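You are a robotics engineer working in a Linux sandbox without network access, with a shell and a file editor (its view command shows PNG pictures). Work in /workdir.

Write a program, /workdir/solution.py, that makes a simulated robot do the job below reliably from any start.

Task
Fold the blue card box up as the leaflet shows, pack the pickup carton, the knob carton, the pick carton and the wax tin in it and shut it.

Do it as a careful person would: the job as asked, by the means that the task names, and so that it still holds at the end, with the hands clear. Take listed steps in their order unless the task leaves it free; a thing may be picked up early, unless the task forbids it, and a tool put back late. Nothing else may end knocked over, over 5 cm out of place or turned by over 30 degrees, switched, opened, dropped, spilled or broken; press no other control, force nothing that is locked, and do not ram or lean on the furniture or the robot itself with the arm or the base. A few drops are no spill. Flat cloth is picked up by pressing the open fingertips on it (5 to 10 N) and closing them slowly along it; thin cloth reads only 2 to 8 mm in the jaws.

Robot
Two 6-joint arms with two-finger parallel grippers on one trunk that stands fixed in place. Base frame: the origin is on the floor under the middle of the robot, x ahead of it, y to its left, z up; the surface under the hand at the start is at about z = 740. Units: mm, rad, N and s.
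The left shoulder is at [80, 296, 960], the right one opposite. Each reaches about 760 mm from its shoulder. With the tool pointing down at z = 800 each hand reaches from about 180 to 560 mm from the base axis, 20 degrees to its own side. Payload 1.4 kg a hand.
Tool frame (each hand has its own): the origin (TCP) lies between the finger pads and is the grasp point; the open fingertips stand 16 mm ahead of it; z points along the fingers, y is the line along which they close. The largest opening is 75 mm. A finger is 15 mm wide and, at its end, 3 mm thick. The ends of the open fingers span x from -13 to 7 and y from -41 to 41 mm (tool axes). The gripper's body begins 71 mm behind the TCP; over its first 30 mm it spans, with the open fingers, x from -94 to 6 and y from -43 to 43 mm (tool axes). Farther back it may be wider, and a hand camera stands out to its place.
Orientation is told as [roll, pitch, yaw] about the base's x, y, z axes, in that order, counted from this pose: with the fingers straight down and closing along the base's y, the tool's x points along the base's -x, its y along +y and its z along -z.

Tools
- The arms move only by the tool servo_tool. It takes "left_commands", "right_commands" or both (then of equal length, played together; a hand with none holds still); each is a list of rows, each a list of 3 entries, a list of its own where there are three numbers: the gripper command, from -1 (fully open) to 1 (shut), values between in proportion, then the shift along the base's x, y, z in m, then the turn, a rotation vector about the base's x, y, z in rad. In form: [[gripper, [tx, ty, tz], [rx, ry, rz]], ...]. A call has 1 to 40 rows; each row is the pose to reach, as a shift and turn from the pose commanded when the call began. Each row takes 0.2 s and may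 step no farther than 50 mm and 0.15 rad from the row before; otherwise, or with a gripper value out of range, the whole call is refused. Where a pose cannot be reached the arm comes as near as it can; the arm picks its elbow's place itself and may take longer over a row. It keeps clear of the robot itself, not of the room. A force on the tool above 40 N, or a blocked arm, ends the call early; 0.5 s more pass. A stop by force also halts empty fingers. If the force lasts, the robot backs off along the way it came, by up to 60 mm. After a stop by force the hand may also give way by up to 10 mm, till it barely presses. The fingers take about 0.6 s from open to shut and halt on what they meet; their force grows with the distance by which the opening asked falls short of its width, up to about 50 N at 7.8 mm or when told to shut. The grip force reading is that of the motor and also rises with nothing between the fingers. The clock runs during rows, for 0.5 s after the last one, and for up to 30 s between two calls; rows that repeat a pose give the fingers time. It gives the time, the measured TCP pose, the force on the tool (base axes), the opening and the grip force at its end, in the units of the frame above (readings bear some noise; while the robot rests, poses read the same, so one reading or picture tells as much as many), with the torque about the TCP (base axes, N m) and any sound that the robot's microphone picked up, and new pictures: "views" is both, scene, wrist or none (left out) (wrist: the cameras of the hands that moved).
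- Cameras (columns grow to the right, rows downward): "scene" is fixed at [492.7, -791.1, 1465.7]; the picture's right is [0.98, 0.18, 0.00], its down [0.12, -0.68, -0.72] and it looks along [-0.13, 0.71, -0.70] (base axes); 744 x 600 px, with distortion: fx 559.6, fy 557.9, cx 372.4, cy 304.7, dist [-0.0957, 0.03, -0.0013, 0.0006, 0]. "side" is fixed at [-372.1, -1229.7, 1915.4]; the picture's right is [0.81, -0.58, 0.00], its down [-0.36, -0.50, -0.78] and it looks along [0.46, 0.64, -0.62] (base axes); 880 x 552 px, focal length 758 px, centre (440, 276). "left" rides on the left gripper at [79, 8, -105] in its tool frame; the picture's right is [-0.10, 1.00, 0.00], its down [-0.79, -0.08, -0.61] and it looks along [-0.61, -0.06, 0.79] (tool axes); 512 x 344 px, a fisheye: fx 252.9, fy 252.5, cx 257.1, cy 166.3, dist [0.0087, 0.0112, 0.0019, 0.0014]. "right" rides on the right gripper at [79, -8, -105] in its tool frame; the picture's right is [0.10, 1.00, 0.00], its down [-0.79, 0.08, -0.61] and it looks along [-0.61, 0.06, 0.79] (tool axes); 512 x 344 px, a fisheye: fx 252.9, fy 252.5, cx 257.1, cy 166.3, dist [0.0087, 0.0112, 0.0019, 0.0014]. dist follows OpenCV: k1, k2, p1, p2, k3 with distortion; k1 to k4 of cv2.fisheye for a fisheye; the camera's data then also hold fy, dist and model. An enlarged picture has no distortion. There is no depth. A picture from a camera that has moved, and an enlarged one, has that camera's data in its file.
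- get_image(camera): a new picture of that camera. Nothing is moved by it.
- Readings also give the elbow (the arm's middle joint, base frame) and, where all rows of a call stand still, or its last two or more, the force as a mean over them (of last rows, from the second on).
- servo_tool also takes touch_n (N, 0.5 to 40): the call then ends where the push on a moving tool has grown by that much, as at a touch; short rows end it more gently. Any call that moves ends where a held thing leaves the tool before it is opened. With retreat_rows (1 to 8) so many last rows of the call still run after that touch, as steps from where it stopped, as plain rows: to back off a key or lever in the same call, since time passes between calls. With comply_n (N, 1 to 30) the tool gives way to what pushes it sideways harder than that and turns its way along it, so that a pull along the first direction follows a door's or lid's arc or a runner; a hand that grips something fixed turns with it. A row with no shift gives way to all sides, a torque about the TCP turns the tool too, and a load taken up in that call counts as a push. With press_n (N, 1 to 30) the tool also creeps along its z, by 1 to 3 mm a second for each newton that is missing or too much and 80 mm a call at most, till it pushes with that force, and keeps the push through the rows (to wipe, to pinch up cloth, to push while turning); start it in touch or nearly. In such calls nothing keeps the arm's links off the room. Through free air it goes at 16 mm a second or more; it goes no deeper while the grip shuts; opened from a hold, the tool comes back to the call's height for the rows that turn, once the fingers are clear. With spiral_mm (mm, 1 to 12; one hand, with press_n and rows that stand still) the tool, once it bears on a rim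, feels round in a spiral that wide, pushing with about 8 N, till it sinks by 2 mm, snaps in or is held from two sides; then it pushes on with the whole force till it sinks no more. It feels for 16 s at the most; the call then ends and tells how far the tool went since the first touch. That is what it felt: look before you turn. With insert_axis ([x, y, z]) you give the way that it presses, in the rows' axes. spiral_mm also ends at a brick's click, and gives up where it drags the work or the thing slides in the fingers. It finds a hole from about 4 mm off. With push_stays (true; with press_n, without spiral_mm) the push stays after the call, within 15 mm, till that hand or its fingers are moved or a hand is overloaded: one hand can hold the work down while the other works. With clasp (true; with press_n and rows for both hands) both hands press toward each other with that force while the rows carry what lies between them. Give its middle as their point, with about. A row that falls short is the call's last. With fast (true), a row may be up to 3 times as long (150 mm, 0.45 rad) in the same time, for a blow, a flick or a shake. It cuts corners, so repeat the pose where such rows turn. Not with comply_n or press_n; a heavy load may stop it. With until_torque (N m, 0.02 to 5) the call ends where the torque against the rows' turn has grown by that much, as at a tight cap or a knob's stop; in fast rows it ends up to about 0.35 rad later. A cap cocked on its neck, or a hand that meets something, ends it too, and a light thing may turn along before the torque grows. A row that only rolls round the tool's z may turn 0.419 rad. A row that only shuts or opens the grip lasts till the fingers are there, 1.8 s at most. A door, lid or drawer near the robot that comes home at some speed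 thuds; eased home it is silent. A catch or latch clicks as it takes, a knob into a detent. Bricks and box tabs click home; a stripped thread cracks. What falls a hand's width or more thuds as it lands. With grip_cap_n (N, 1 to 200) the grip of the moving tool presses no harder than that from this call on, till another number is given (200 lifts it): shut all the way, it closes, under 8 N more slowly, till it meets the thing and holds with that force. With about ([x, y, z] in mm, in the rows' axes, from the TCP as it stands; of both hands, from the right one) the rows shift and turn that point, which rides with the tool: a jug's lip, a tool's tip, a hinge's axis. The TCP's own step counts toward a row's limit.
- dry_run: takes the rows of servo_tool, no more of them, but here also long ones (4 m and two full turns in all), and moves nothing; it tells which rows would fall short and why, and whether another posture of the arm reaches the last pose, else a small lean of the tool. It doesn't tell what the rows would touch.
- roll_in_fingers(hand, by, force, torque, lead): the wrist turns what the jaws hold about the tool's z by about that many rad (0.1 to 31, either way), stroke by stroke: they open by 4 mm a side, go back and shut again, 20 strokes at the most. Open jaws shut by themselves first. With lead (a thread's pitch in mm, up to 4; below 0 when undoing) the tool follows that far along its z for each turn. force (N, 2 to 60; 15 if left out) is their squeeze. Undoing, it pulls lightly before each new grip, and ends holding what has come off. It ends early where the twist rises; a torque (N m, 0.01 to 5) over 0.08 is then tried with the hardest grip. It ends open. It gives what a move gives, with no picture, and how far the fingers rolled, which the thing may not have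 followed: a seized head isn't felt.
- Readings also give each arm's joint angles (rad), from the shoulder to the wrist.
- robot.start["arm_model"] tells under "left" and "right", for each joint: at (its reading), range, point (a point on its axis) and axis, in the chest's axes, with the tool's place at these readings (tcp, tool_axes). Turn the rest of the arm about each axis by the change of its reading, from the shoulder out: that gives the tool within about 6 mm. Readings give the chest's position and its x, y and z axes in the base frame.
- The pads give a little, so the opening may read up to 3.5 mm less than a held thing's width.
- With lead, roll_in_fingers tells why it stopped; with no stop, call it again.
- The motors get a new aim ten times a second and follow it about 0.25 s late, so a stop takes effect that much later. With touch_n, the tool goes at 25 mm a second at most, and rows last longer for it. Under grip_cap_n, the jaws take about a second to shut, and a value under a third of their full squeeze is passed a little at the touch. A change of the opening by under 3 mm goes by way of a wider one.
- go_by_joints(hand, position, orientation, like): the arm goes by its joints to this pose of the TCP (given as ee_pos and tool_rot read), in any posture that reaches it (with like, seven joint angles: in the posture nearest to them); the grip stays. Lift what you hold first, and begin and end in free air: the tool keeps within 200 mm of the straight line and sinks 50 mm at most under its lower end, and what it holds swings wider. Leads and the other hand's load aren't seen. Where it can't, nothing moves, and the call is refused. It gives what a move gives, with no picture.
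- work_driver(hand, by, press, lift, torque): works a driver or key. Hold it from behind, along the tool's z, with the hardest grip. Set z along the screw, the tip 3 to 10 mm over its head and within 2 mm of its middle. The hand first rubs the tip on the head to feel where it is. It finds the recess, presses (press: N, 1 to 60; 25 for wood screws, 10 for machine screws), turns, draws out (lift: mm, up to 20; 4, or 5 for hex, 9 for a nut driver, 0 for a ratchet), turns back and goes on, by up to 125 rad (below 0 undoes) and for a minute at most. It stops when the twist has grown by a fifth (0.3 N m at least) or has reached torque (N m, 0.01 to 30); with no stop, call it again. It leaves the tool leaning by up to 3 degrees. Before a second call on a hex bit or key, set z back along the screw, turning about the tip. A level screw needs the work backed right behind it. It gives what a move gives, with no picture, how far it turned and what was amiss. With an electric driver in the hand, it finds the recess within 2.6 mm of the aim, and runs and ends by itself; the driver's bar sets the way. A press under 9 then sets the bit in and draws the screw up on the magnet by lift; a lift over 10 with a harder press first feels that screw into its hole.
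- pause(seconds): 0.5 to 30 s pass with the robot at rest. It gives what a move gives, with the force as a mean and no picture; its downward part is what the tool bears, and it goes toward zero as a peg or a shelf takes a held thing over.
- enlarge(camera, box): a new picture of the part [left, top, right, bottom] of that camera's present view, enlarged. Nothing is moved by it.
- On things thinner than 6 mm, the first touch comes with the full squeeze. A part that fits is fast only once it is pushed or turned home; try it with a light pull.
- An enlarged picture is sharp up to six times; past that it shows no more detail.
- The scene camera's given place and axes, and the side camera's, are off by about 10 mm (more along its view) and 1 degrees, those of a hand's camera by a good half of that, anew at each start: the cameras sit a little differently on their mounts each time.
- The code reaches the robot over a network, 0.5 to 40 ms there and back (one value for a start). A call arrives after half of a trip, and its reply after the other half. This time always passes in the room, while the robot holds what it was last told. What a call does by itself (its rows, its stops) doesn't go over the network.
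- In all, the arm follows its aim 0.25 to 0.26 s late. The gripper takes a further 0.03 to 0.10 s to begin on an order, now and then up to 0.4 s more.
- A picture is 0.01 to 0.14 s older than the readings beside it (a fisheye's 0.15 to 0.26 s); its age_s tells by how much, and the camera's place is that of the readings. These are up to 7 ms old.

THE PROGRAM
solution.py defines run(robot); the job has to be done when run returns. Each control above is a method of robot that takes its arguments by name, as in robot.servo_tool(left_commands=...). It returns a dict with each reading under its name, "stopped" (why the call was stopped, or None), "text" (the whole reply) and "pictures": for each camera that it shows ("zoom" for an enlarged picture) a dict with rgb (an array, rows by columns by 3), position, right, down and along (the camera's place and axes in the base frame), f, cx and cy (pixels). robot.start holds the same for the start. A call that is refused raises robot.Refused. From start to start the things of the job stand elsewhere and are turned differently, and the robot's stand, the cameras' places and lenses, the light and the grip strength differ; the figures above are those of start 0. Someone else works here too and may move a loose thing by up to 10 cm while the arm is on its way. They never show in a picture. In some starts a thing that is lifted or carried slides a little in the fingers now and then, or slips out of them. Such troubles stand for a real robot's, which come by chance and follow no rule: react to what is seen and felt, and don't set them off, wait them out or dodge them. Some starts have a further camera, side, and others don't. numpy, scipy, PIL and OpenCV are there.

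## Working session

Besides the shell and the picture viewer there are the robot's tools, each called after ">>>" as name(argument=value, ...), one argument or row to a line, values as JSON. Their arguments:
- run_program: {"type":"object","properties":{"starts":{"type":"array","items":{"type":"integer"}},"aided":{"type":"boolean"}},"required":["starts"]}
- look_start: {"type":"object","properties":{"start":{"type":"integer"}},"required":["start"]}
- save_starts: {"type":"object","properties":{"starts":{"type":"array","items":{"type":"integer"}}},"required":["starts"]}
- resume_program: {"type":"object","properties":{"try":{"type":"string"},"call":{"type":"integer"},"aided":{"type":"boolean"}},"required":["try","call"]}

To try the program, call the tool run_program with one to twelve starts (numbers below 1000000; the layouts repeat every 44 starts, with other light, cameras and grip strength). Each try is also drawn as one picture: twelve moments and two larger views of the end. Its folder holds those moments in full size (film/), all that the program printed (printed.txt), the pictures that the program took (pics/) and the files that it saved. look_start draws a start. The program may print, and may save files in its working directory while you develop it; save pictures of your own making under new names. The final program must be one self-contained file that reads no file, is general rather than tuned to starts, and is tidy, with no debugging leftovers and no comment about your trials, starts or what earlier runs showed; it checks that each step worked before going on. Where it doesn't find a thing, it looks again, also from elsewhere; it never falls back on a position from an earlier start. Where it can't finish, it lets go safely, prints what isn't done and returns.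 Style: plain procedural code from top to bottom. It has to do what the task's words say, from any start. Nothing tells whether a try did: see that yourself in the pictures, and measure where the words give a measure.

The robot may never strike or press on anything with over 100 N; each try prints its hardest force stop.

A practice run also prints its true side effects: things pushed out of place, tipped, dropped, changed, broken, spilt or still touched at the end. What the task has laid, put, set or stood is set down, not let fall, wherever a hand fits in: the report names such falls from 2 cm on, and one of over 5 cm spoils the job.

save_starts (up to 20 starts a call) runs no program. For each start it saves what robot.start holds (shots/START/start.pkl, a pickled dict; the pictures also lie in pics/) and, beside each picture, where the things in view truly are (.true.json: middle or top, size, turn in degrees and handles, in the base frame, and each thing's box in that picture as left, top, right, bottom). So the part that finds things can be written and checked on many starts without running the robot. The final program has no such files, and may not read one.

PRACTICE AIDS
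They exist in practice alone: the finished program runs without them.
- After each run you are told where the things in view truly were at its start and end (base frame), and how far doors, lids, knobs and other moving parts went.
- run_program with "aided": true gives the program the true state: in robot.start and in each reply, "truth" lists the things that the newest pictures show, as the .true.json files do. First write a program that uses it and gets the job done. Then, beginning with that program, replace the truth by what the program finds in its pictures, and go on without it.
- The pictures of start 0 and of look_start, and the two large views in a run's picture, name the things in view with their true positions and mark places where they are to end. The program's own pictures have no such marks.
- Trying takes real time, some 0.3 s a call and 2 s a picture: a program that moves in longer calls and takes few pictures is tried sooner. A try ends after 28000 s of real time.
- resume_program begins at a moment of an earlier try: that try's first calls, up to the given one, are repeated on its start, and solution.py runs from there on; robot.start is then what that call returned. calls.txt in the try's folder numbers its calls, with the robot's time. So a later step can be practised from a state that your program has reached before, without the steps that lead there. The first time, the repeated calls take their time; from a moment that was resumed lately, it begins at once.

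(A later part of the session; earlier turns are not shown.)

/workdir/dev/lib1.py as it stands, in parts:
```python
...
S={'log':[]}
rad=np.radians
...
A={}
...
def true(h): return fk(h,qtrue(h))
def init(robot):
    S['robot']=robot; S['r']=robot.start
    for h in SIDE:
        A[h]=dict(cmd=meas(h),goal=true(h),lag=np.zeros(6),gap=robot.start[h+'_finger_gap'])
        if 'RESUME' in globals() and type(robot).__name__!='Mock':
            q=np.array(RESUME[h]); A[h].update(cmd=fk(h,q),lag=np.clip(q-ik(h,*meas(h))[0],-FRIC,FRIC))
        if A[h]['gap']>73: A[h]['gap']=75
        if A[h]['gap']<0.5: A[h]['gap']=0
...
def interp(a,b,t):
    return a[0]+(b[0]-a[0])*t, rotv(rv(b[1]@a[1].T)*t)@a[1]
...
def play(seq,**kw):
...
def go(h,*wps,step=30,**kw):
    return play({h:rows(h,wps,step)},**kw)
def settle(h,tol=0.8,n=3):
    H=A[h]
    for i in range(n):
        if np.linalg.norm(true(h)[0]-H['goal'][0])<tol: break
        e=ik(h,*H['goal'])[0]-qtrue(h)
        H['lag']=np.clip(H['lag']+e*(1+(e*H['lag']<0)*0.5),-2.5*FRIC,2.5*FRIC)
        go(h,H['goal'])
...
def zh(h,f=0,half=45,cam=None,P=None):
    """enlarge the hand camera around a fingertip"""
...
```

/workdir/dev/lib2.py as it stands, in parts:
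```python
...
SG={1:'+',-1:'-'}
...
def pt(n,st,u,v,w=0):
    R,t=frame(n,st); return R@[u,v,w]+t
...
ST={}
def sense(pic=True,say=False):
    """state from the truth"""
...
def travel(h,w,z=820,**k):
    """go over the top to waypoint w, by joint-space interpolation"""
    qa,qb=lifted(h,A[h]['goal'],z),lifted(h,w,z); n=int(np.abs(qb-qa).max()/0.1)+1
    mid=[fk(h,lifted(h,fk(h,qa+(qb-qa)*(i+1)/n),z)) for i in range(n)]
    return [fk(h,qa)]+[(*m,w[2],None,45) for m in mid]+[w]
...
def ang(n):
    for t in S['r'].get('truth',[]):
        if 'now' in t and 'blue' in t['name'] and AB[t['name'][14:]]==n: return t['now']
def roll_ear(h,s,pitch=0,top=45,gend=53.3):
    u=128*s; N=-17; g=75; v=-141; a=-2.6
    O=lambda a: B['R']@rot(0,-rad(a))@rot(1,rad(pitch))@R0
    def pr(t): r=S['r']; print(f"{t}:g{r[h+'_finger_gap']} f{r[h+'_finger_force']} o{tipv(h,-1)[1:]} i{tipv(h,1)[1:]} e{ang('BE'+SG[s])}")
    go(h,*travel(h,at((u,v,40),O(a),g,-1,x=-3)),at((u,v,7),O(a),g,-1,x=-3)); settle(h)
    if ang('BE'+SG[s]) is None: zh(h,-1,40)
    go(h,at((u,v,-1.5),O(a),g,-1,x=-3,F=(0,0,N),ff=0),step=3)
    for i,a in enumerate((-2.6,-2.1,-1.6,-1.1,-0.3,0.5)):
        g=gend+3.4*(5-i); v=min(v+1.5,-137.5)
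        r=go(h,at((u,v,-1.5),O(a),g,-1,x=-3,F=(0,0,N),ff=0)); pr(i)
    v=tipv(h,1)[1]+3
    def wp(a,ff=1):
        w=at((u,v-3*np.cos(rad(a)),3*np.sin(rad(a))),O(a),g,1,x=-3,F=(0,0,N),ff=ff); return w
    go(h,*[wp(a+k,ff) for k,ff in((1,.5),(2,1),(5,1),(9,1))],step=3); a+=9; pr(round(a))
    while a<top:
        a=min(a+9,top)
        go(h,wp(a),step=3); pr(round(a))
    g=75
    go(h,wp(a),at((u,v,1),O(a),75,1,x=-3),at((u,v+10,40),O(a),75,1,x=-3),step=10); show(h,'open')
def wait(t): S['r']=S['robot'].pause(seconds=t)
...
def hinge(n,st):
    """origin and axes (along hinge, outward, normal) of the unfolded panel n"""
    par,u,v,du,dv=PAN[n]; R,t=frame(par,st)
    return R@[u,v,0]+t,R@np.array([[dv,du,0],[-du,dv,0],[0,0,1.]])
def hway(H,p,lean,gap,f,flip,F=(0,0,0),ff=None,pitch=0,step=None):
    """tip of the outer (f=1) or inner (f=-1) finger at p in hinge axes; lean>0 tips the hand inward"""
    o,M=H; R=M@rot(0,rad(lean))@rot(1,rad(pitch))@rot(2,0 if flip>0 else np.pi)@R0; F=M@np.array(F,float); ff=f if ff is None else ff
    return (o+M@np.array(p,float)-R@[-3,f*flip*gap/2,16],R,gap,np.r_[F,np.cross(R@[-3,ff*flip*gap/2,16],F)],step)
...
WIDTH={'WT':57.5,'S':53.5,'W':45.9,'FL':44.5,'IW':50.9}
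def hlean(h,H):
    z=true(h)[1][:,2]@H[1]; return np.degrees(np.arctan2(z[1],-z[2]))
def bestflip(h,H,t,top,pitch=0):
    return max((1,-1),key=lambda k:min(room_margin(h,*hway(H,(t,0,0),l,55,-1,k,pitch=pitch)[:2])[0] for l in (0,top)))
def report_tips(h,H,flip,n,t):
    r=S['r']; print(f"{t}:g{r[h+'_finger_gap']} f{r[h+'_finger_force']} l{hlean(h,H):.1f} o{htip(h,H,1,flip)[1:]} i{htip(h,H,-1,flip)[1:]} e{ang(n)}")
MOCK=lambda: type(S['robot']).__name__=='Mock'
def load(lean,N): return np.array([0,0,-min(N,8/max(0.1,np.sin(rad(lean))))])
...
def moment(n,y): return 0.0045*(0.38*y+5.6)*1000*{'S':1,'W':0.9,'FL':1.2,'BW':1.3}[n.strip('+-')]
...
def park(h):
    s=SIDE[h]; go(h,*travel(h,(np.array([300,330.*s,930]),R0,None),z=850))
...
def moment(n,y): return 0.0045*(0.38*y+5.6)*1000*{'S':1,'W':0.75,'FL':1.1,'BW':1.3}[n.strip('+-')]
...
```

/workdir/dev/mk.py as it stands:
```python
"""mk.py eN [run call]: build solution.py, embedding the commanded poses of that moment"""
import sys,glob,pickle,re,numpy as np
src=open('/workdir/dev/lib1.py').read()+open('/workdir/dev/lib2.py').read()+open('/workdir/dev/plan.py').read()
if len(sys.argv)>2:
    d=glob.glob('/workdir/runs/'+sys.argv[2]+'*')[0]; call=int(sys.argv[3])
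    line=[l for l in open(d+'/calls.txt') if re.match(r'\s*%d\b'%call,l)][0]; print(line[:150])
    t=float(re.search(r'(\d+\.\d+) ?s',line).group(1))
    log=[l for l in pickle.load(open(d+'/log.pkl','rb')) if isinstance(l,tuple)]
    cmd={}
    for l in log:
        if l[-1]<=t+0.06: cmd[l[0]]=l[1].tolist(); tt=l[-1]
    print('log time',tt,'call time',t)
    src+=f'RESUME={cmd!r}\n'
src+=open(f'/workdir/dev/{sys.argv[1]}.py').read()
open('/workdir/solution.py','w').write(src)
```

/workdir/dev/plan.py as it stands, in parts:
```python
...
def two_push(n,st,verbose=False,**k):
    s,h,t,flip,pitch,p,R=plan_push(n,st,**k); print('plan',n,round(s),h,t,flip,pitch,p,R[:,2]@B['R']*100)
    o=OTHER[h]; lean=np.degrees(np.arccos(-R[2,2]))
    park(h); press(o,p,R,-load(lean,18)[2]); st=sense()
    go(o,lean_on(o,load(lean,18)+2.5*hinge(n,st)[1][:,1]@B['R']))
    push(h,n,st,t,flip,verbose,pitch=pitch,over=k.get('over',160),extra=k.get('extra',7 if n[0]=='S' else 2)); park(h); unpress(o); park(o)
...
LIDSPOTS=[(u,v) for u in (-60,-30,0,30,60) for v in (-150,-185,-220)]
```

>>> resume_program(
  try="053_start0",
  call=233,
  aided=true,
)

```text
start 0: the program ran to its end; ended at 511 s after 53 calls; force stops 0; side effects: none; picture: runs/060_start0/film.png
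truly, at the start (base frame, mm): blue card box middle [354.0, -99.0, 741.0], turned -155.0 degrees; pickup carton middle [388.0, 181.0, 753.0], turned -76.0 degrees; blue card box inside top [355.0, -100.0, 743.0], turned -155.0 degrees; knob carton middle [244.0, 146.0, 752.0], turned -35.0 degrees; pick carton middle [293.0, 256.0, 749.0], turned 123.0 degrees; wax tin middle [518.0, 220.0, 749.0], turned 92.0 degrees; blue card box right front ear middle [192.0, -56.0, 741.0], turned to -0.0 degrees (shut 90.0, open 0.0); blue card box right side middle [238.0, -153.0, 741.0], turned to -0.0 degrees (shut 90.0, open 0.0); blue card box front wall middle [308.0, -1.0, 741.0], turned to -0.0 degrees (shut 90.0, open 0.0); blue card box wall top middle [295.0, 26.0, 741.0], turned to 0.0 degrees (shut 90.0, open 0.0); new roller middle [338.0, 360.0, 758.0], turned -70.0 degrees; blue card box inner wall middle [283.0, 53.0, 741.0], turned to 0.0 degrees (shut 90.0, open 0.0); blue card box right back ear middle [284.0, -250.0, 741.0], turned to 0.0 degrees (shut 90.0, open 0.0); blue card box back wall middle [400.0, -196.0, 741.0], turned to -0.0 degrees (shut 90.0, open 0.0); crank middle [353.0, 485.0, 805.0], turned -90.0 degrees; blue card box left front ear middle [424.0, 53.0, 741.0], turned to -0.0 degrees (shut 90.0, open 0.0)
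truly, at the end (base frame, mm): blue card box middle [387.0, 4.0, 741.0], turned 179.0 degrees; pickup carton middle [388.0, 181.0, 753.0], turned -76.0 degrees; blue card box inside top [387.0, 2.0, 743.0], turned 179.0 degrees; knob carton middle [244.0, 146.0, 752.0], turned -35.0 degrees; pick carton middle [293.0, 256.0, 749.0], turned 123.0 degrees; wax tin middle [518.0, 220.0, 749.0], turned 92.0 degrees; blue card box lid flap middle [383.0, -305.0, 745.0], turned to 9.6 degrees (shut 90.0, open 0.0); blue card box lid middle [384.0, -207.0, 742.0], turned to -0.0 degrees (shut 90.0, open 0.0); blue card box right lid wing middle [267.0, -209.0, 743.0], turned to 4.4 degrees (shut 90.0, open 0.0); blue card box left lid wing middle [501.0, -212.0, 744.0], turned to 6.2 degrees (shut 90.0, open 0.0); new roller middle [338.0, 360.0, 758.0], turned -70.0 degrees; blue card box back wall middle [385.0, -104.0, 742.0], turned to 0.0 degrees (shut 90.0, open 0.0); crank middle [353.0, 485.0, 805.0], turned -90.0 degrees; blue card box left back ear middle [463.0, -91.0, 768.0], turned to 57.1 degrees (shut 90.0, open 0.0); blue card box right back ear middle [312.0, -81.0, 768.0], turned to 74.2 degrees (shut 90.0, open 0.0); red thumb nut middle [353.0, 520.0, 813.0], turned -90.0 degrees
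truly, parts that move: blue card box right front ear turns from 90 (shut) to 0 (open) degrees: -0 at the start, -0 to -0 on the way, -0 at the end; blue card box right side turns from 90 (shut) to 0 (open) degrees: -0 at the start, -0 to 89.6 on the way, 89.6 at the end; blue card box front wall turns from 90 (shut) to 0 (open) degrees: -0 at the start, -0 to -0 on the way, -0 at the end; blue card box wall top turns from 90 (shut) to 0 (open) degrees: 0 at the start, 0 to 0 on the way, 0 at the end; blue card box inner wall turns from 90 (shut) to 0 (open) degrees: 0 at the start, 0 to 0 on the way, 0 at the end; blue card box right back ear turns from 90 (shut) to 0 (open) degrees: 0 at the start, 0 to 74.5 on the way, 74.2 at the end; blue card box back wall turns from 90 (shut) to 0 (open) degrees: -0 at the start, -0.1 to 0.1 on the way, 0 at the end; blue card box left front ear turns from 90 (shut) to 0 (open) degrees: -0 at the start, -0 to -0 on the way, -0 at the end
down:g59.4 f0.1 l-2.8 o[50.7 -5.1] i[-8.6 -2.2] e0.1
side:g59.8 f1.2 l-3.5 o[47.4 -5.5] i[-12.3  -1.9] e0.1
shut:g49.9 f9.9 l-3.4 o[41.  -5.3] i[-8.8 -2.4] e0.2
roll:g49.6 f8.9 l2.8 o[38.6 -0.7] i[-10.9  -3.1] e7.5
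roll:g49.4 f7.1 l9.6 o[36.7  5.2] i[-12.  -3.] e15.3
roll:g48.9 f5.5 l16.3 o[34.4 10.7] i[-12.6  -3.1] e23.2
roll:g20.6 f0.0 l22.3 o[10.5  5.9] i[-8.6 -1.9] e6.2
top:g0.0 f38.8 l31.9 o[-5.6 -0.1] i[-5.6 -0.1] e6.2
down:g59.7 f0.2 l-3.0 o[52.5 -2.8] i[-7.1  0.4] e0.1
side:g60.1 f0.1 l-3.3 o[50.6 -2.6] i[-9.4  0.8] e0.1
shut:g53.5 f8.3 l-2.4 o[47.6 -2.3] i[-5.9 -0. ] e0.8
roll:g53.2 f6.8 l4.6 o[47.2  3.9] i[-5.9 -0.4] e9.3
roll:g52.6 f4.9 l11.4 o[45.1  9.8] i[-6.5 -0.6] e17.7
roll:g30.4 f0.1 l16.5 o[23.2  8.1] i[-6.  -0.5] e4.3
roll:g11.7 f0.1 l21.5 o[6.1 3.9] i[-4.8 -0.3] e4.3
top:g0.0 f0.9 l31.3 o[-4.3 -0.2] i[-4.3 -0.2] e4.3
down:g58.5 f0.0 l-2.4 o[52.5 -3.9] i[-5.9 -1.4] e0.4
side:g58.9 f0.2 l-2.4 o[49.2 -4.3] i[-9.7 -1.9] e0.4
shut:g52.9 f11.7 l-2.4 o[44.8 -4.4] i[-8.1 -2.2] e0.4
roll:g52.6 f10.3 l3.6 o[44.3  1.5] i[-8.2 -1.8] e7.8
roll:g52.2 f8.7 l10.3 o[42.8  7.7] i[-8.6 -1.7] e16.0
roll:g51.6 f4.6 l17.7 o[40.2 14.1] i[-9.  -1.5] e25.0
roll:g30.4 f0.1 l23.7 o[21.4 11.2] i[-6.4 -1. ] e9.6
top:g0.3 f0.1 l32.5 o[-2.1  0.5] i[-2.3  0.3] e9.6
ST x=387 y=4 FL=10 W-=4 FW=90 WT=88 IW=92 FE+=90 FE-=90 S+=90 S-=90 BE+=57 BE-=74 W+=6
```

```bash
cd /workdir; cat >> dev/lib2.py <<'EOF'
def lift(h,n,st,t,top=35,N=19,P=5,cap=8.5,past=3.5,pitch=0,hold=2,verbose=False,flip=None):
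    """pinch-roll: leaves the flat panel raised a little"""
    width=WIDTH[n.strip('+-')]; H=hinge(n,st); e=width+7; g=width-past+17; a=-np.degrees(3/width); flip=flip or bestflip(h,H,t,top,pitch)
    pr=lambda t:report_tips(h,H,flip,n,t)
    w=lambda p,a,g,f,**k:hway(H,p,a,g,f,flip,pitch=pitch,**k)
    shut=lambda x:(x[0],x[1],0,x[3])
    go(h,*travel(h,w((t,e,40),a,g,1),z=830),w((t,e,5.5),a,g,1)); settle(h)
    if ang(n) is None: zh(h,flip,40)
    go(h,w((t,e,-5),a,g,1),step=4)
    go(h,w((t,e,-2),a,g,1,F=(0,-2,-11),ff=0),step=3)
    if verbose: pr('down')
    play({h:[w((t,max(width,e-2*i),-2),a,g-3.4*i,1,F=(0,-3,-11),ff=-.3)[:4] for i in range(1,6) for k in range(3)]}); g-=17
    if verbose: pr('slid')
    x=w((t,width,-2),a,g,1,F=(0,-P,-N),ff=-.5); go(h,x,step=3); A[h]['gap']=0
    play({h:[shut(x)]*4},grip_cap_n=cap); pr('shut')
    g=S['r'][h+'_finger_gap'] if not MOCK() else g; v=width-g-3
    wp=lambda a,g,z=-.5,N=N,dv=0,P=P: w((t,v+dv,z),a,g,-1,F=load(a,N)+[0,-P*np.interp(a,(15,35),(1,.3)),0])
    W_=[shut(wp(x,g,dv=3*np.cos(rad(x)))) for x in np.linspace(a,top,12)[1:]]
    if verbose:
        for i in (0,2,4,6): go(h,*W_[i:i+2],step=4); pr('roll')
        W_=W_[8:]
    go(h,*W_,step=4); pr('top')
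    wait(hold)
    g0=min(75,width+16); A[h]['gap']=g0
    go(h,wp(top,g0,N=6,P=0),wp(top,g0,3,0,-2,0),step=8,grip_cap_n=200); go(h,wp(top,g0,50,0,-5,0))
def push_way(n,st,t,flip,over=160,lean=0,pitch=0,g=30,extra=7,P=5):
    H=hinge(n,st); w=WIDTH[n.strip('+-')]; y0=st.get(n,0)
    def wp(y,load=1,clear=0,up=0,down=0):
        c,s=np.cos(rad(y)),np.sin(rad(y)); M=moment(n,y)*load
        if y<90:
            p=np.array([t,w*c+1.5*s+clear,max(-1,w*s-1.5*c-np.interp(y,(30,90),(10,17)))+up]); k=np.interp(y,(25,60),(1,0))
            F=k*np.array([0,-P,0.5*M/w])*load+(1-k)*np.array([0,-M/w/max(s,.5),0])
        else:
            r=np.interp(y,(90,115,over),(w-17,w-23,w-15)); p=np.array([t,r*c+1.5*s+clear,r*s-1.5*c+up]); F=M/r*np.array([0,-s*np.interp(y,(110,over),(.9,.6)),c])+[0,0,-load*np.interp(y,(135,160),(0,extra))]
        return hway(H,p,lean+np.interp(y,(15,50),(-10,0)),np.interp(y,(25,80),(w+14,g)),1,flip,F=F+[0,0,-down],pitch=pitch)
    back=0.62*(over-9)-12; y0=np.clip(y0,3,20)
    return ([wp(y0,0,9,60),wp(y0,0,9,4)],[wp(y0,0,8),wp(y0,0,0),wp(y0,.5),wp(y0)]+[wp(y) for y in np.r_[np.linspace(y0,30,5)[1:],np.linspace(30,over,17)[1:]]],
            [wp(y,0) for y in np.linspace(over,back,7)[1:]]+[wp(back,0,0,45)])
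EOF
cat > dev/e20.py <<'EOF'
def run(robot):
    init(robot); h='left'; st=sense(False)
    if MOCK(): ST.update(x=385,y=4,th=0); park('right'); park('left')
    ST.update({'FW':90,'WT':88,'IW':92,'FE+':90,'FE-':90,'S+':90,'S-':90,'BE+':57,'BE-':74}); st=sense(say=True)
    for s in (1,-1):
        n='W'+SG[s]
        t=float((pt('LID',st,0,-218)-hinge(n,st)[0])@hinge(n,st)[1][:,0])
        lift('right',n,st,t,top=36,verbose=s>0); st=sense()
        two_push(n,st,s>0,spots=LIDSPOTS,ts=(t-15,t,t+15),over=153); st=sense()
    lift('right','FL',st,0,top=36); st=sense()
    two_push('FL',st,spots=LIDSPOTS,over=168); st=sense(say=True)
EOF
python3 dev/mk.py e20 053 233; python3 dev/mock.py | grep -E 'plan|mock|tight|LIMIT|Error'
```

```text
233 438.5 s enlarge

log time 438.5 call time 438.5
plan W+ 24 right 218.0 1 0 (-60, -150) [ 22.4 -12.9 -96.6]
plan W- 19 right -233.0 -1 0 (30, -150) [ 23.5 -40.7 -88.3]
plan FL 24 right 0 -1 0 (0, -150) [ -0.  -25.9 -96.6]
mock ok 109 calls 201 s
tight (call: arms, body) {20: (3, 50), 44: (-1, 53)}
```

>>> resume_program(
  try="053_start0",
  call=233,
  aided=true,
)

```text
start 0: the program ran to its end; ended at 686 s after 124 calls; force stops 0; side effects: none; picture: runs/061_start0/film.png
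truly, at the start (base frame, mm): blue card box middle [354.0, -99.0, 741.0], turned -155.0 degrees; pickup carton middle [388.0, 181.0, 753.0], turned -76.0 degrees; blue card box inside top [355.0, -100.0, 743.0], turned -155.0 degrees; knob carton middle [244.0, 146.0, 752.0], turned -35.0 degrees; pick carton middle [293.0, 256.0, 749.0], turned 123.0 degrees; wax tin middle [518.0, 220.0, 749.0], turned 92.0 degrees; blue card box right front ear middle [192.0, -56.0, 741.0], turned to -0.0 degrees (shut 90.0, open 0.0); blue card box right side middle [238.0, -153.0, 741.0], turned to -0.0 degrees (shut 90.0, open 0.0); blue card box front wall middle [308.0, -1.0, 741.0], turned to -0.0 degrees (shut 90.0, open 0.0); blue card box wall top middle [295.0, 26.0, 741.0], turned to 0.0 degrees (shut 90.0, open 0.0); new roller middle [338.0, 360.0, 758.0], turned -70.0 degrees; blue card box inner wall middle [283.0, 53.0, 741.0], turned to 0.0 degrees (shut 90.0, open 0.0); blue card box right back ear middle [284.0, -250.0, 741.0], turned to 0.0 degrees (shut 90.0, open 0.0); blue card box back wall middle [400.0, -196.0, 741.0], turned to -0.0 degrees (shut 90.0, open 0.0); crank middle [353.0, 485.0, 805.0], turned -90.0 degrees; blue card box left front ear middle [424.0, 53.0, 741.0], turned to -0.0 degrees (shut 90.0, open 0.0)
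truly, at the end (base frame, mm): blue card box middle [389.0, 9.0, 742.0], turned 180.0 degrees; pickup carton middle [388.0, 181.0, 753.0], turned -76.0 degrees; blue card box inside top [389.0, 7.0, 743.0], turned 180.0 degrees; knob carton middle [244.0, 146.0, 752.0], turned -35.0 degrees; pick carton middle [293.0, 256.0, 749.0], turned 123.0 degrees; wax tin middle [518.0, 220.0, 749.0], turned 92.0 degrees; new roller middle [338.0, 360.0, 758.0], turned -70.0 degrees; crank middle [353.0, 485.0, 805.0], turned -90.0 degrees; blue card box lid flap middle [388.0, -301.0, 742.0], turned to 0.7 degrees (shut 90.0, open 0.0); blue card box right lid wing middle [291.0, -205.0, 762.0], turned to 91.1 degrees (shut 90.0, open 0.0); red thumb nut middle [353.0, 520.0, 813.0], turned -90.0 degrees; small black nut middle [376.0, 487.0, 779.0], turned -90.0 degrees; white spacer middle [353.0, 520.0, 802.0], turned -93.0 degrees; brass guide roller middle [376.0, 487.0, 767.0], turned -90.0 degrees; blue card box lid middle [388.0, -202.0, 741.0], turned to 0.1 degrees (shut 90.0, open 0.0); rusty roller middle [353.0, 520.0, 778.0], turned -90.0 degrees
truly, parts that move: blue card box right front ear turns from 90 (shut) to 0 (open) degrees: -0 at the start, -0 to -0 on the way, -0 at the end; blue card box right side turns from 90 (shut) to 0 (open) degrees: -0 at the start, -0 to 89.6 on the way, 89.5 at the end; blue card box front wall turns from 90 (shut) to 0 (open) degrees: -0 at the start, -0 to -0 on the way, -0 at the end; blue card box wall top turns from 90 (shut) to 0 (open) degrees: 0 at the start, 0 to 92.9 on the way, 92.8 at the end; blue card box inner wall turns from 90 (shut) to 0 (open) degrees: 0 at the start, 0 to 86.4 on the way, 86.4 at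 the end; blue card box right back ear turns from 90 (shut) to 0 (open) degrees: 0 at the start, 0 to 74.5 on the way, 74.1 at the end; blue card box back wall turns from 90 (shut) to 0 (open) degrees: -0 at the start, -0.1 to 0.1 on the way, -0.1 at the end; blue card box left front ear turns from 90 (shut) to 0 (open) degrees: -0 at the start, -0 to -0 on the way, -0 at the end
ST x=385 y=4 FW=90 WT=88 IW=92 FE+=90 FE-=90 S+=90 S-=90 BE+=57 BE-=74
down:g59.7 f0.6 l-3.7 o[52. -4.] i[-7.6 -0.1] e0.1
slid:g42.8 f0.4 l-4.1 o[42.5 -4. ] i[-0.1 -0.9] e0.1
shut:g38.9 f5.2 l-4.4 o[40.9 -5.8] i[ 2.1 -2.8] e0.0
roll:g38.5 f9.3 l1.8 o[37.7 -1.9] i[-0.8 -3.1] e6.2
roll:g38.5 f9.5 l8.7 o[36.5  3.2] i[-1.6 -2.6] e12.9
roll:g35.9 f0.0 l16.1 o[32.2  6.5] i[-2.3 -3.4] e0.1
roll:g0.0 f38.8 l20.7 o[ 0.3 -2.9] i[ 0.3 -2.9] e0.3
top:g0.0 f38.6 l31.7 o[ 2.6 -0.3] i[ 2.6 -0.3] e0.3
plan W+ 24 right 217.99999999999997 1 0 (-60, -150) [ 22.4 -12.9 -96.6]
2:g60.4 f0.1 l-9.8 o[47.2 -2.3] i[-12.4   8. ] e2.5
4:g60.8 f1.9 l-11.5 o[38.6 -2. ] i[-21.   10.1] e2.6
6:g60.8 f2.6 l-10.8 o[38.7  0.2] i[-21.   11.6] e5.3
8:g57.4 f1.7 l-6.4 o[37.6  5.9] i[-19.4  12.3] e12.7
11:g44.2 f0.2 l-4.9 o[ 4.3 14.4] i[-39.7  18.1] e3.3
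14:g31.9 f0.2 l-4.9 o[-12.1  20.8] i[-43.9  23.5] e3.3
17:g29.8 f0.1 l-9.2 o[-49.4  13.7] i[-78.9  18.4] e3.3
20:g29.8 f0.2 l-11.4 o[-69.3   3. ] i[-98.5   8.9] e3.3
24:g29.8 f0.1 l-7.5 o[-66.2  -0.5] i[-95.8   3.4] e3.3
over:g29.8 f0.2 l-4.6 o[-49.1   4.2] i[-78.8   6.6] e3.3
done | box[ 2. -1.  2.] -1 t0 BE-74.4 W+3.3 BE+56.8 S-89.6 S+89.5 IW86.3
shut:g40.4 f8.3 l-4.0 o[44.8 -2.5] i[4.5 0.3] e0.2
top:g40.2 f8.3 l35.2 o[34.7 23.9] i[1.9 0.7] e39.0
plan W- 19 right -217.99999999999997 -1 -15 (0, -150) [ 13.3 -22.2 -96.6]
over:g30.4 f0.7 l0.2 o[-25.7  13.5] i[-56.1  13.4] e155.5
done | W-91.2 BE-74.2 BE+57.1 W+3.4 S-89.5 S+89.5 IW86.3
shut:g36.1 f7.3 l-3.7 o[41.3 -4.3] i[ 5.3 -2. ] e0.1
top:g0.0 f0.0 l31.7 o[7.1 0.1] i[7.1 0.1] e0.1
plan FL 24 right 0 -1 0 (0, -150) [ -0.  -25.9 -96.6]
over:g30.0 f0.0 l-2.7 o[-37.3   0.1] i[-67.3   1.5] e0.7
done | BE+57.2 BE-74.1 W-91.1 W+3.4 S-89.5 S+89.5 IW86.4
ST x=389 y=9 W-=91 FW=90 WT=88 IW=86 FE+=90 FE-=90 S+=90 S-=90 BE+=57 BE-=74 W+=3
```

```bash
cd /workdir; cat >> dev/lib2.py <<'EOF'
def lift(h,n,st,t,top=35,N=24,P=6,cap=9,back=2,pitch=0,hold=2,verbose=False,flip=None):
    """pinch-roll: leaves the flat panel raised a little"""
    width=WIDTH[n.strip('+-')]; H=hinge(n,st); flip=flip or bestflip(h,H,t,top,pitch); a=-np.degrees(3/(width+back)); dv=dz=0
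    def pr(t): report_tips(h,H,flip,n,f"{t} F{S['r'][h+'_wrist_force'][2]:.0f}")
    w=lambda p,a,g,f,**k:hway(H,np.add(p,(0,dv,dz)),a,g,f,flip,pitch=pitch,**k)
    shut=lambda x:(x[0],x[1],0,x[3])
    sunk=lambda: 0 if MOCK() else true(h)[0][2]-A[h]['goal'][0][2]
    for k in range(3):
        g=width+back+7; e=width+7
        go(h,*(travel(h,w((t,e,40),a,g,1),z=830) if k==0 else []),w((t,e,6),a,g,1),grip_cap_n=200); settle(h)
        if ang(n) is None: zh(h,flip,40)
        go(h,w((t,e,-5),a,g,1),w((t,e,-1.5),a,g,1,F=(0,0,-12),ff=0),step=4); dz+=sunk()-1.5
        go(h,w((t,e,-1.5),a,g,1,F=(0,0,-N),ff=-.3),step=4); dz+=sunk()
        if verbose: pr('down')
        x=w((t,e,-1.5),a,g,1,F=(0,-P,-N),ff=-.5); go(h,x,step=4); A[h]['gap']=0; g=width+back
        play({h:[shut(w((t,width,-1.5),a,g,1,F=(0,-P,-N),ff=-.5))]*6},grip_cap_n=cap); pr('shut')
        if MOCK(): break
        g=S['r'][h+'_finger_gap']
        if abs(g-width-back+1)<3 or k==2: break
        A[h]['gap']=g+7; go(h,w((t,width+3,-1.5),a,g+7,1,F=(0,0,-6)),w((t,width+3,10),a,g+7,1),step=6,grip_cap_n=200); dv+=0.8*(g-width-back+1); dz+=4
    v=width-g-3
    wp=lambda a,g,z=1.5,N=N,dv=0,P=P: w((t,v+dv,z),a,g,-1,F=load(a,N)*1.1+[0,-P*np.interp(a,(18,35),(1,.3)),0])
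    W_=[shut(wp(x,g,dv=3*np.cos(rad(x)),z=1.5+3*np.sin(rad(x)))) for x in np.linspace(a,top,12)[1:]]
    if verbose:
        for i in (0,2,4,6): go(h,*W_[i:i+2],step=4); pr('roll')
        W_=W_[8:]
    go(h,*W_,step=4); pr('top')
    wait(hold)
    g0=min(75,width+16); A[h]['gap']=g0
    go(h,wp(top,g0,N=6,P=0),wp(top,g0,9,0,-2,0),step=8,grip_cap_n=200); go(h,wp(top,g0,55,0,-5,0))
EOF
cat > dev/e21.py <<'EOF'
def run(robot):
    init(robot); h='left'; st=sense(False)
    if MOCK(): ST.update(x=385,y=4,th=0); park('right'); park('left')
    ST.update({'FW':90,'WT':88,'IW':92,'FE+':90,'FE-':90,'S+':90,'S-':90,'BE+':57,'BE-':74}); st=sense()
    lift('right','W+',st,222,top=36,verbose=True); st=sense()
    lift('right','W-',st,-222,top=36,verbose=True); st=sense()
    lift('right','FL',st,0,top=36,verbose=True); st=sense(say=True)
EOF
python3 dev/mk.py e21 053 233; python3 dev/mock.py | grep -E 'plan|mock|tight|LIMIT|Error'
```

```text
233 438.5 s enlarge

log time 438.5 call time 438.5
mock ok 48 calls 76 s
tight (call: arms, body) {}
```

>>> resume_program(
  try="053_start0",
  call=233,
  aided=true,
)

```text
start 0: the program ran to its end; ended at 470 s after 22 calls; force stops 0; side effects: none; picture: runs/062_start0/film.png
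truly, at the start (base frame, mm): blue card box middle [354.0, -99.0, 741.0], turned -155.0 degrees; pickup carton middle [388.0, 181.0, 753.0], turned -76.0 degrees; blue card box inside top [355.0, -100.0, 743.0], turned -155.0 degrees; knob carton middle [244.0, 146.0, 752.0], turned -35.0 degrees; pick carton middle [293.0, 256.0, 749.0], turned 123.0 degrees; wax tin middle [518.0, 220.0, 749.0], turned 92.0 degrees; blue card box right front ear middle [192.0, -56.0, 741.0], turned to -0.0 degrees (shut 90.0, open 0.0); blue card box right side middle [238.0, -153.0, 741.0], turned to -0.0 degrees (shut 90.0, open 0.0); blue card box front wall middle [308.0, -1.0, 741.0], turned to -0.0 degrees (shut 90.0, open 0.0); blue card box wall top middle [295.0, 26.0, 741.0], turned to 0.0 degrees (shut 90.0, open 0.0); new roller middle [338.0, 360.0, 758.0], turned -70.0 degrees; blue card box inner wall middle [283.0, 53.0, 741.0], turned to 0.0 degrees (shut 90.0, open 0.0); blue card box right back ear middle [284.0, -250.0, 741.0], turned to 0.0 degrees (shut 90.0, open 0.0); blue card box back wall middle [400.0, -196.0, 741.0], turned to -0.0 degrees (shut 90.0, open 0.0); crank middle [353.0, 485.0, 805.0], turned -90.0 degrees; blue card box left front ear middle [424.0, 53.0, 741.0], turned to -0.0 degrees (shut 90.0, open 0.0)
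truly, at the end (base frame, mm): blue card box middle [385.0, 3.0, 742.0], turned 179.0 degrees; pickup carton middle [388.0, 181.0, 753.0], turned -76.0 degrees; blue card box inside top [385.0, 2.0, 743.0], turned 179.0 degrees; knob carton middle [244.0, 146.0, 752.0], turned -35.0 degrees; pick carton middle [293.0, 256.0, 749.0], turned 123.0 degrees; wax tin middle [518.0, 220.0, 749.0], turned 92.0 degrees; blue card box left lid wing middle [501.0, -212.0, 745.0], turned to 9.4 degrees (shut 90.0, open 0.0); blue card box lid middle [383.0, -208.0, 741.0], turned to 0.1 degrees (shut 90.0, open 0.0); blue card box left back ear middle [462.0, -92.0, 768.0], turned to 56.8 degrees (shut 90.0, open 0.0); blue card box lid flap middle [382.0, -306.0, 742.0], turned to 0.3 degrees (shut 90.0, open 0.0); blue card box back wall middle [384.0, -105.0, 742.0], turned to -0.1 degrees (shut 90.0, open 0.0); new roller middle [338.0, 360.0, 758.0], turned -70.0 degrees; crank middle [353.0, 485.0, 805.0], turned -90.0 degrees; blue card box left side middle [487.0, 2.0, 768.0], turned to 89.6 degrees (shut 90.0, open 0.0); blue card box right lid wing middle [266.0, -210.0, 742.0], turned to 0.1 degrees (shut 90.0, open 0.0); red thumb nut middle [353.0, 520.0, 813.0], turned -90.0 degrees
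truly, parts that move: blue card box right front ear turns from 90 (shut) to 0 (open) degrees: -0 at the start, -0 to -0 on the way, -0 at the end; blue card box right side turns from 90 (shut) to 0 (open) degrees: -0 at the start, -0 to -0 on the way, -0 at the end; blue card box front wall turns from 90 (shut) to 0 (open) degrees: -0 at the start, -0 to -0 on the way, -0 at the end; blue card box wall top turns from 90 (shut) to 0 (open) degrees: 0 at the start, 0 to 0 on the way, 0 at the end; blue card box inner wall turns from 90 (shut) to 0 (open) degrees: 0 at the start, 0 to 0 on the way, 0 at the end; blue card box right back ear turns from 90 (shut) to 0 (open) degrees: 0 at the start, 0 to 0 on the way, 0 at the end; blue card box back wall turns from 90 (shut) to 0 (open) degrees: -0 at the start, -0.1 to 0.1 on the way, -0.1 at the end; blue card box left front ear turns from 90 (shut) to 0 (open) degrees: -0 at the start, -0 to -0 on the way, -0 at the end
down F25:g54.1 f0.0 l-3.4 o[52.2 -6.5] i[-1.8 -3.3] e0.1
shut F23:g42.4 f9.7 l-4.1 o[38.2 -7.5] i[-4.1 -4.5] e0.1
down F24:g54.1 f0.0 l-3.4 o[48.  -6.4] i[-6.  -3.2] e0.2
shut F22:g45.8 f10.2 l-3.8 o[37.7 -7.7] i[-8.  -4.6] e0.4
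roll F24:g45.6 f9.5 l2.5 o[36.6 -2.8] i[-8.9 -4.8] e7.2
roll F25:g45.4 f8.1 l9.5 o[34.9  2.8] i[-9.9 -4.7] e14.6
roll F24:g45.1 f6.7 l16.1 o[32.2  6.9] i[-11.1  -5.6] e21.9
TEXT stopped in row 3 (right hand): the arm was blocked (hand on something outside); the commanded pose is now the measured one
```

```bash
cd /workdir; python3 - <<'EOF'
s=open('dev/lib2.py').read()
i=s.rindex('def lift(')
a,b=s[:i],s[i:]
b=b.replace("N=24,P=6,cap=9,back=2","N=22,P=5.5,cap=9,back=-1").replace("g=width+back+7; e=width+7","g=width+8; e=width+7")
b=b.replace("F=load(a,N)*1.1+[0,-P*np.interp(a,(18,35),(1,.3)),0])","F=load(a,N)+[0,-np.clip(10.5+load(a,N)[2]*np.sin(rad(a)),0,P),0])").replace("a=-np.degrees(3/(width+back))","a=-np.degrees(3/(width+4))")
open('dev/lib2.py','w').write(a+b)
EOF
sed -i 's/verbose=s>0); st=sense()/verbose=False); st=sense()/; s/two_push(n,st,s>0,/two_push(n,st,False,/' dev/e20.py
python3 dev/mk.py e20 053 233; python3 dev/mock.py | grep -E 'plan|mock|tight|LIMIT|Error'
```

```text
233 438.5 s enlarge

log time 438.5 call time 438.5
plan W+ 24 right 218.0 1 0 (-60, -150) [ 22.4 -12.9 -96.6]
plan W- 19 right -233.0 -1 0 (30, -150) [ 23.5 -40.7 -88.3]
plan FL 24 right 0 -1 0 (0, -150) [ -0.  -25.9 -96.6]
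mock ok 95 calls 188 s
tight (call: arms, body) {15: (3, 50), 32: (-1, 53)}
```

>>> resume_program(
  try="053_start0",
  call=233,
  aided=true,
)

```text
start 0: the program ran to its end; ended at 720 s after 159 calls; force stops 0; side effects: none; picture: runs/063_start0/film.png
truly, at the start (base frame, mm): blue card box middle [354.0, -99.0, 741.0], turned -155.0 degrees; pickup carton middle [388.0, 181.0, 753.0], turned -76.0 degrees; blue card box inside top [355.0, -100.0, 743.0], turned -155.0 degrees; knob carton middle [244.0, 146.0, 752.0], turned -35.0 degrees; pick carton middle [293.0, 256.0, 749.0], turned 123.0 degrees; wax tin middle [518.0, 220.0, 749.0], turned 92.0 degrees; blue card box right front ear middle [192.0, -56.0, 741.0], turned to -0.0 degrees (shut 90.0, open 0.0); blue card box right side middle [238.0, -153.0, 741.0], turned to -0.0 degrees (shut 90.0, open 0.0); blue card box front wall middle [308.0, -1.0, 741.0], turned to -0.0 degrees (shut 90.0, open 0.0); blue card box wall top middle [295.0, 26.0, 741.0], turned to 0.0 degrees (shut 90.0, open 0.0); new roller middle [338.0, 360.0, 758.0], turned -70.0 degrees; blue card box inner wall middle [283.0, 53.0, 741.0], turned to 0.0 degrees (shut 90.0, open 0.0); blue card box right back ear middle [284.0, -250.0, 741.0], turned to 0.0 degrees (shut 90.0, open 0.0); blue card box back wall middle [400.0, -196.0, 741.0], turned to -0.0 degrees (shut 90.0, open 0.0); crank middle [353.0, 485.0, 805.0], turned -90.0 degrees; blue card box left front ear middle [424.0, 53.0, 741.0], turned to -0.0 degrees (shut 90.0, open 0.0)
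truly, at the end (base frame, mm): blue card box middle [387.0, 2.0, 742.0], turned 179.0 degrees; pickup carton middle [388.0, 181.0, 753.0], turned -76.0 degrees; blue card box inside top [387.0, 1.0, 743.0], turned 179.0 degrees; knob carton middle [244.0, 146.0, 752.0], turned -35.0 degrees; pick carton middle [293.0, 256.0, 749.0], turned 123.0 degrees; wax tin middle [518.0, 220.0, 749.0], turned 92.0 degrees; new roller middle [338.0, 360.0, 758.0], turned -70.0 degrees; crank middle [353.0, 485.0, 805.0], turned -90.0 degrees; blue card box lid flap middle [382.0, -307.0, 742.0], turned to 0.3 degrees (shut 90.0, open 0.0); red thumb nut middle [353.0, 520.0, 813.0], turned -90.0 degrees; small black nut middle [376.0, 487.0, 779.0], turned -90.0 degrees; blue card box right lid wing middle [266.0, -210.0, 742.0], turned to 1.3 degrees (shut 90.0, open 0.0); white spacer middle [353.0, 520.0, 802.0], turned -93.0 degrees; brass guide roller middle [376.0, 487.0, 767.0], turned -90.0 degrees; blue card box lid middle [383.0, -209.0, 741.0], turned to 0.1 degrees (shut 90.0, open 0.0); rusty roller middle [353.0, 520.0, 778.0], turned -90.0 degrees
truly, parts that move: blue card box right front ear turns from 90 (shut) to 0 (open) degrees: -0 at the start, -0 to -0 on the way, -0 at the end; blue card box right side turns from 90 (shut) to 0 (open) degrees: -0 at the start, -0 to 89.6 on the way, 89.5 at the end; blue card box front wall turns from 90 (shut) to 0 (open) degrees: -0 at the start, -0 to -0 on the way, -0 at the end; blue card box wall top turns from 90 (shut) to 0 (open) degrees: 0 at the start, 0 to 93 on the way, 92.8 at the end; blue card box inner wall turns from 90 (shut) to 0 (open) degrees: 0 at the start, 0 to 86.4 on the way, 86.4 at the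 end; blue card box right back ear turns from 90 (shut) to 0 (open) degrees: 0 at the start, 0 to 74.4 on the way, 74.1 at the end; blue card box back wall turns from 90 (shut) to 0 (open) degrees: -0 at the start, -0.2 to 0.1 on the way, -0.1 at the end; blue card box left front ear turns from 90 (shut) to 0 (open) degrees: -0 at the start, -0 to -0 on the way, -0 at the end
ST x=385 y=4 FW=90 WT=88 IW=92 FE+=90 FE-=90 S+=90 S-=90 BE+=57 BE-=74
shut F23:g48.9 f5.8 l-3.9 o[45.2 -7.7] i[-3.5 -4.4] e0.1
shut F22:g35.9 f14.8 l-4.6 o[36.6 -7.5] i[ 0.9 -4.5] e0.0
shut F21:g39.4 f7.6 l-4.5 o[34.5 -7.5] i[-4.8 -4.4] e0.0
top F13:g17.6 f0.1 l33.3 o[12.6  9.4] i[-2.2 -0.2] e1.5
plan W+ 24 right 217.99999999999997 1 0 (-60, -150) [ 22.4 -12.9 -96.6]
over:g30.1 f0.1 l-4.1 o[-45.3   6.7] i[-75.4   8.8] e4.4
done | box[ 2. -2.  2.] -1 t0 BE-74.3 W+4.4 BE+56.9 S-89.6 S+89.5 IW86.3
shut F23:g48.0 f12.4 l-3.2 o[48.8 -3. ] i[ 0.9 -0.4] e0.4
shut F22:g49.9 f6.0 l-3.3 o[53.2 -2.8] i[3.4 0. ] e0.4
shut F23:g34.8 f9.6 l-4.0 o[46.4 -2.8] i[11.7 -0.3] e-0.0
top F11:g0.0 f38.5 l30.7 o[11.4 -0.5] i[11.4 -0.5] e0.0
plan W- 19 right -217.99999999999997 -1 -15 (0, -150) [ 13.3 -22.2 -96.6]
over:g29.5 f0.1 l-2.5 o[-39.   11.8] i[-68.4  13.1] e1.3
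done | BE-74.3 BE+57.0 W-1.3 W+4.4 S-89.5 S+89.5 IW86.3
shut F24:g48.6 f6.1 l-2.7 o[47.8 -5.1] i[-0.7 -2.8] e0.2
shut F24:g47.7 f5.9 l-2.6 o[51.7 -5. ] i[ 4.1 -2.8] e0.1
shut F24:g47.9 f5.9 l-2.6 o[56.1 -5.1] i[ 8.3 -2.9] e0.1
top F12:g0.0 f38.5 l32.0 o[ 9.8 -0.4] i[ 9.8 -0.4] e0.1
plan FL 23 right 0 -1 0 (0, -150) [  0.5 -25.9 -96.6]
over:g29.5 f0.0 l-3.1 o[-39.4   0.1] i[-68.8   1.7] e0.3
done | BE+57.2 BE-74.1 W-1.3 W+4.4 S-89.5 S+89.5 IW86.4
ST x=387 y=2 W-=1 FW=90 WT=88 IW=86 FE+=90 FE-=90 S+=90 S-=90 BE+=57 BE-=74 W+=4
```

```bash
cd /workdir; python3 - <<'EOF'
s=open('dev/lib2.py').read()
# keep only the newest definition of each function
import re
parts=re.split(r'(?m)^(?=\S)',s)
last={}
for i,p in enumerate(parts):
    m=re.match(r'def (\w+)\(',p)
    if m: last[m.group(1)]=i
drop={'fold_up','roll_ear','pinch','lift'}
out=''.join(p for i,p in enumerate(parts) if not (m:=re.match(r'def (\w+)\(',p)) or (last[m.group(1)]==i and m.group(1) not in drop))
out+='''def lift(h,n,st,t,top=35,N=17,P=2.5,past=5,pitch=0,hold=2,verbose=False,flip=None):
    """pinch-roll: leaves the flat panel raised a little"""
    width=WIDTH[n.strip('+-')]; H=hinge(n,st); e=width+5; a=-2.6; flip=flip or bestflip(h,H,t,top,pitch); dz=0
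    def pr(t): report_tips(h,H,flip,n,f"{t} F{S['r'][h+'_wrist_force'][2]:.0f}")
    w=lambda p,a,g,f,**k:hway(H,np.add(p,(0,0,dz)),a,g,f,flip,pitch=pitch,**k)
    sunk=lambda: 0 if MOCK() else true(h)[0][2]-A[h]['goal'][0][2]
    K=[(0,0,0),(0,0,.3),(0,0,.6),(0,-.3,1),(.4,-.6,1),(.9,-.8,1),(1.4,-1,1),(2,-1,1)][max(0,int((width-past+3.4*8-75)/3.4+1)):]
    g=width-past+3.4*len(K)
    go(h,*travel(h,w((t,e,40),a,g,1),z=830),w((t,e,6),a,g,1)); settle(h)
    if ang(n) is None: zh(h,flip,40)
    go(h,w((t,e,-5),a,g,1),w((t,e,-1.5),a,g,1,F=(0,0,-11),ff=0),step=4); dz+=sunk()-1
    go(h,w((t,e,-1.5),a,g,1,F=(0,0,-N),ff=0),step=4); dz+=sunk(); l0=hlean(h,H)+np.degrees(3/g)
    if verbose: pr('down')
    for i,(rise,ff,k) in enumerate(K+[K[-1]]):
        if i==len(K) and S['r'][h+'_finger_force']>6.5: break
        g-=3.4 if i<len(K) else 3.1; e=max(e-1.5,width)
        if rise and not MOCK(): a+=np.clip(l0-np.degrees(3/g)+rise-hlean(h,H),-0.5,1.2)
        go(h,w((t,e,-1.5),a,g,1,F=(0,-P*k,-N),ff=ff))
        if verbose or i>=len(K)-1: pr(i)
    v=0 if MOCK() else width-S['r'][h+'_finger_gap']-3; N+=4
    wp=lambda a,g,z=1.5,N=N,dv=0,P=P+1.5: w((t,v+dv,z),a,g,-1,F=load(a,N)+[0,-np.clip(10.3+load(a,N)[2]*np.sin(rad(a)),0,P),0])
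    W_=[wp(x,g,dv=3*np.cos(rad(x)),z=1.5+3*np.sin(rad(x))) for x in np.linspace(a,top,12)]
    if verbose:
        for i in (0,3,6): go(h,*W_[i:i+3],step=4); pr('roll')
        W_=W_[9:]
    go(h,*W_,step=4); pr('top')
    wait(hold)
    g0=min(75,width+16)
    go(h,wp(top,g0,N=6,P=0),wp(top,g0,9,0,-2,0),step=8); go(h,wp(top,g0,55,0,-5,0))
'''
open('dev/lib2.py','w').write(out)
EOF
cat > dev/e20.py <<'EOF'
def run(robot):
    init(robot); h='left'; st=sense(False)
    if MOCK(): ST.update(x=385,y=4,th=0); park('right'); park('left')
    ST.update({'FW':90,'WT':88,'IW':92,'FE+':90,'FE-':90,'S+':90,'S-':90,'BE+':57,'BE-':74}); st=sense(say=True)
    for n,over in (('W+',153),('W-',153),('FL',168)):
        t=0 if n=='FL' else float((pt('LID',st,0,-218)-hinge(n,st)[0])@hinge(n,st)[1][:,0])
        for k in range(3):
            lift('right',n,st,t,top=36); st=sense()
            if st.get(n,0)>9 or MOCK(): break
        two_push(n,st,False,spots=LIDSPOTS,ts=(t-15,t,t+15),over=over); st=sense()
EOF
python3 dev/mk.py e20 053 233; python3 dev/mock.py | grep -E 'plan|mock|tight|LIMIT|Error'
```

```text
233 438.5 s enlarge

log time 438.5 call time 438.5
plan W+ 24 right 218.0 1 0 (-60, -150) [ 22.4 -12.9 -96.6]
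plan W- 19 right -233.0 -1 0 (30, -150) [ 23.5 -40.7 -88.3]
plan FL 24 right 0 -1 0 (0, -150) [ -0.  -25.9 -96.6]
mock ok 113 calls 197 s
tight (call: arms, body) {21: (3, 50), 38: (-1, 53)}
```

>>> resume_program(
  try="053_start0",
  call=233,
  aided=true,
)

```text
start 0: the program ran to its end; ended at 724 s after 166 calls; force stops 0; side effects: none; picture: runs/064_start0/film.png
truly, at the start (base frame, mm): blue card box middle [354.0, -99.0, 741.0], turned -155.0 degrees; pickup carton middle [388.0, 181.0, 753.0], turned -76.0 degrees; blue card box inside top [355.0, -100.0, 743.0], turned -155.0 degrees; knob carton middle [244.0, 146.0, 752.0], turned -35.0 degrees; pick carton middle [293.0, 256.0, 749.0], turned 123.0 degrees; wax tin middle [518.0, 220.0, 749.0], turned 92.0 degrees; blue card box right front ear middle [192.0, -56.0, 741.0], turned to -0.0 degrees (shut 90.0, open 0.0); blue card box right side middle [238.0, -153.0, 741.0], turned to -0.0 degrees (shut 90.0, open 0.0); blue card box front wall middle [308.0, -1.0, 741.0], turned to -0.0 degrees (shut 90.0, open 0.0); blue card box wall top middle [295.0, 26.0, 741.0], turned to 0.0 degrees (shut 90.0, open 0.0); new roller middle [338.0, 360.0, 758.0], turned -70.0 degrees; blue card box inner wall middle [283.0, 53.0, 741.0], turned to 0.0 degrees (shut 90.0, open 0.0); blue card box right back ear middle [284.0, -250.0, 741.0], turned to 0.0 degrees (shut 90.0, open 0.0); blue card box back wall middle [400.0, -196.0, 741.0], turned to -0.0 degrees (shut 90.0, open 0.0); crank middle [353.0, 485.0, 805.0], turned -90.0 degrees; blue card box left front ear middle [424.0, 53.0, 741.0], turned to -0.0 degrees (shut 90.0, open 0.0)
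truly, at the end (base frame, mm): blue card box middle [389.0, 3.0, 742.0], turned 179.0 degrees; pickup carton middle [388.0, 181.0, 753.0], turned -76.0 degrees; blue card box inside top [389.0, 2.0, 743.0], turned 179.0 degrees; knob carton middle [244.0, 146.0, 752.0], turned -35.0 degrees; pick carton middle [293.0, 256.0, 749.0], turned 123.0 degrees; wax tin middle [518.0, 220.0, 749.0], turned 92.0 degrees; new roller middle [338.0, 360.0, 758.0], turned -70.0 degrees; blue card box lid flap middle [383.0, -280.0, 763.0], turned to 102.4 degrees (shut 90.0, open 0.0); crank middle [353.0, 485.0, 805.0], turned -90.0 degrees; red thumb nut middle [353.0, 520.0, 813.0], turned -90.0 degrees; blue card box right lid wing middle [267.0, -209.0, 742.0], turned to 1.2 degrees (shut 90.0, open 0.0); small black nut middle [376.0, 487.0, 779.0], turned -90.0 degrees; white spacer middle [353.0, 520.0, 802.0], turned -93.0 degrees; brass guide roller middle [376.0, 487.0, 767.0], turned -90.0 degrees; blue card box lid middle [385.0, -208.0, 741.0], turned to 0.1 degrees (shut 90.0, open 0.0); rusty roller middle [353.0, 520.0, 778.0], turned -90.0 degrees
truly, parts that move: blue card box right front ear turns from 90 (shut) to 0 (open) degrees: -0 at the start, -0 to -0 on the way, -0 at the end; blue card box right side turns from 90 (shut) to 0 (open) degrees: -0 at the start, -0 to 89.6 on the way, 89.5 at the end; blue card box front wall turns from 90 (shut) to 0 (open) degrees: -0 at the start, -0 to -0 on the way, -0 at the end; blue card box wall top turns from 90 (shut) to 0 (open) degrees: 0 at the start, 0 to 93 on the way, 92.8 at the end; blue card box inner wall turns from 90 (shut) to 0 (open) degrees: 0 at the start, 0 to 86.5 on the way, 86.5 at the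 end; blue card box right back ear turns from 90 (shut) to 0 (open) degrees: 0 at the start, 0 to 74.4 on the way, 74.2 at the end; blue card box back wall turns from 90 (shut) to 0 (open) degrees: -0 at the start, -0.2 to 0.1 on the way, -0.1 at the end; blue card box left front ear turns from 90 (shut) to 0 (open) degrees: -0 at the start, -0 to -0 on the way, -0 at the end
ST x=385 y=4 FW=90 WT=88 IW=92 FE+=90 FE-=90 S+=90 S-=90 BE+=57 BE-=74
7 F19:g43.0 f11.5 l-2.1 o[42.2 -4.3] i[-0.7 -2.7] e1.3
top F16:g41.9 f4.9 l34.6 o[29.4 23. ] i[-5.1 -0.7] e38.2
plan W+ 24 right 217.99999999999997 1 0 (-60, -150) [ 22.6 -12.5 -96.6]
over:g30.4 f0.3 l-0.9 o[-31.5  14.6] i[-61.9  15.1] e149.8
done | BE-74.4 W+85.3 BE+57.0 S-89.6 S+89.5 IW86.3
7 F16:g40.4 f0.1 l-2.5 o[49.6 -0.4] i[9.3 1.4] e-0.5
8 F15:g37.4 f0.0 l-2.7 o[49.4 -0.4] i[12.   1.3] e-0.5
top F12:g36.4 f0.0 l35.6 o[39.1 21.2] i[9.5 0. ] e0.0
7 F16:g40.5 f0.0 l-2.2 o[47.9 -0.1] i[7.5 1.5] e-0.4
8 F14:g37.5 f0.0 l-2.8 o[47.5  0.1] i[10.1  1.9] e-0.4
top F13:g36.6 f0.1 l35.3 o[37.4 21.1] i[ 7.5 -0. ] e0.0
7 F14:g40.4 f0.2 l-2.5 o[48.3 -0.4] i[7.9 1.3] e-0.4
8 F15:g37.6 f0.1 l-2.4 o[48.5 -0.3] i[10.9  1.3] e-0.5
top F12:g36.9 f0.1 l35.6 o[37.9 21.5] i[7.9 0. ] e0.0
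plan W- 19 right -217.99999999999997 -1 -15 (0, -150) [ 13.3 -22.2 -96.6]
over:g29.5 f0.1 l-2.1 o[-37.1  10.9] i[-66.6  12. ] e1.3
done | BE-74.3 BE+57.0 W-1.3 W+85.2 S-89.5 S+89.5 IW86.4
7 F19:g42.9 f15.1 l-2.3 o[45.8 -4.1] i[ 3.  -2.4] e0.9
top F14:g41.5 f7.6 l35.6 o[34.  23.8] i[ 0.2 -0.4] e39.3
plan FL 23 right 0 -1 0 (0, -150) [  0.5 -25.9 -96.6]
over:g29.8 f0.1 l-1.7 o[-34.3   4. ] i[-64.1   4.9] e172.0
done | FL102.4 BE+57.1 BE-74.2 W+85.1 W-1.2 S-89.5 S+89.5 IW86.5
```

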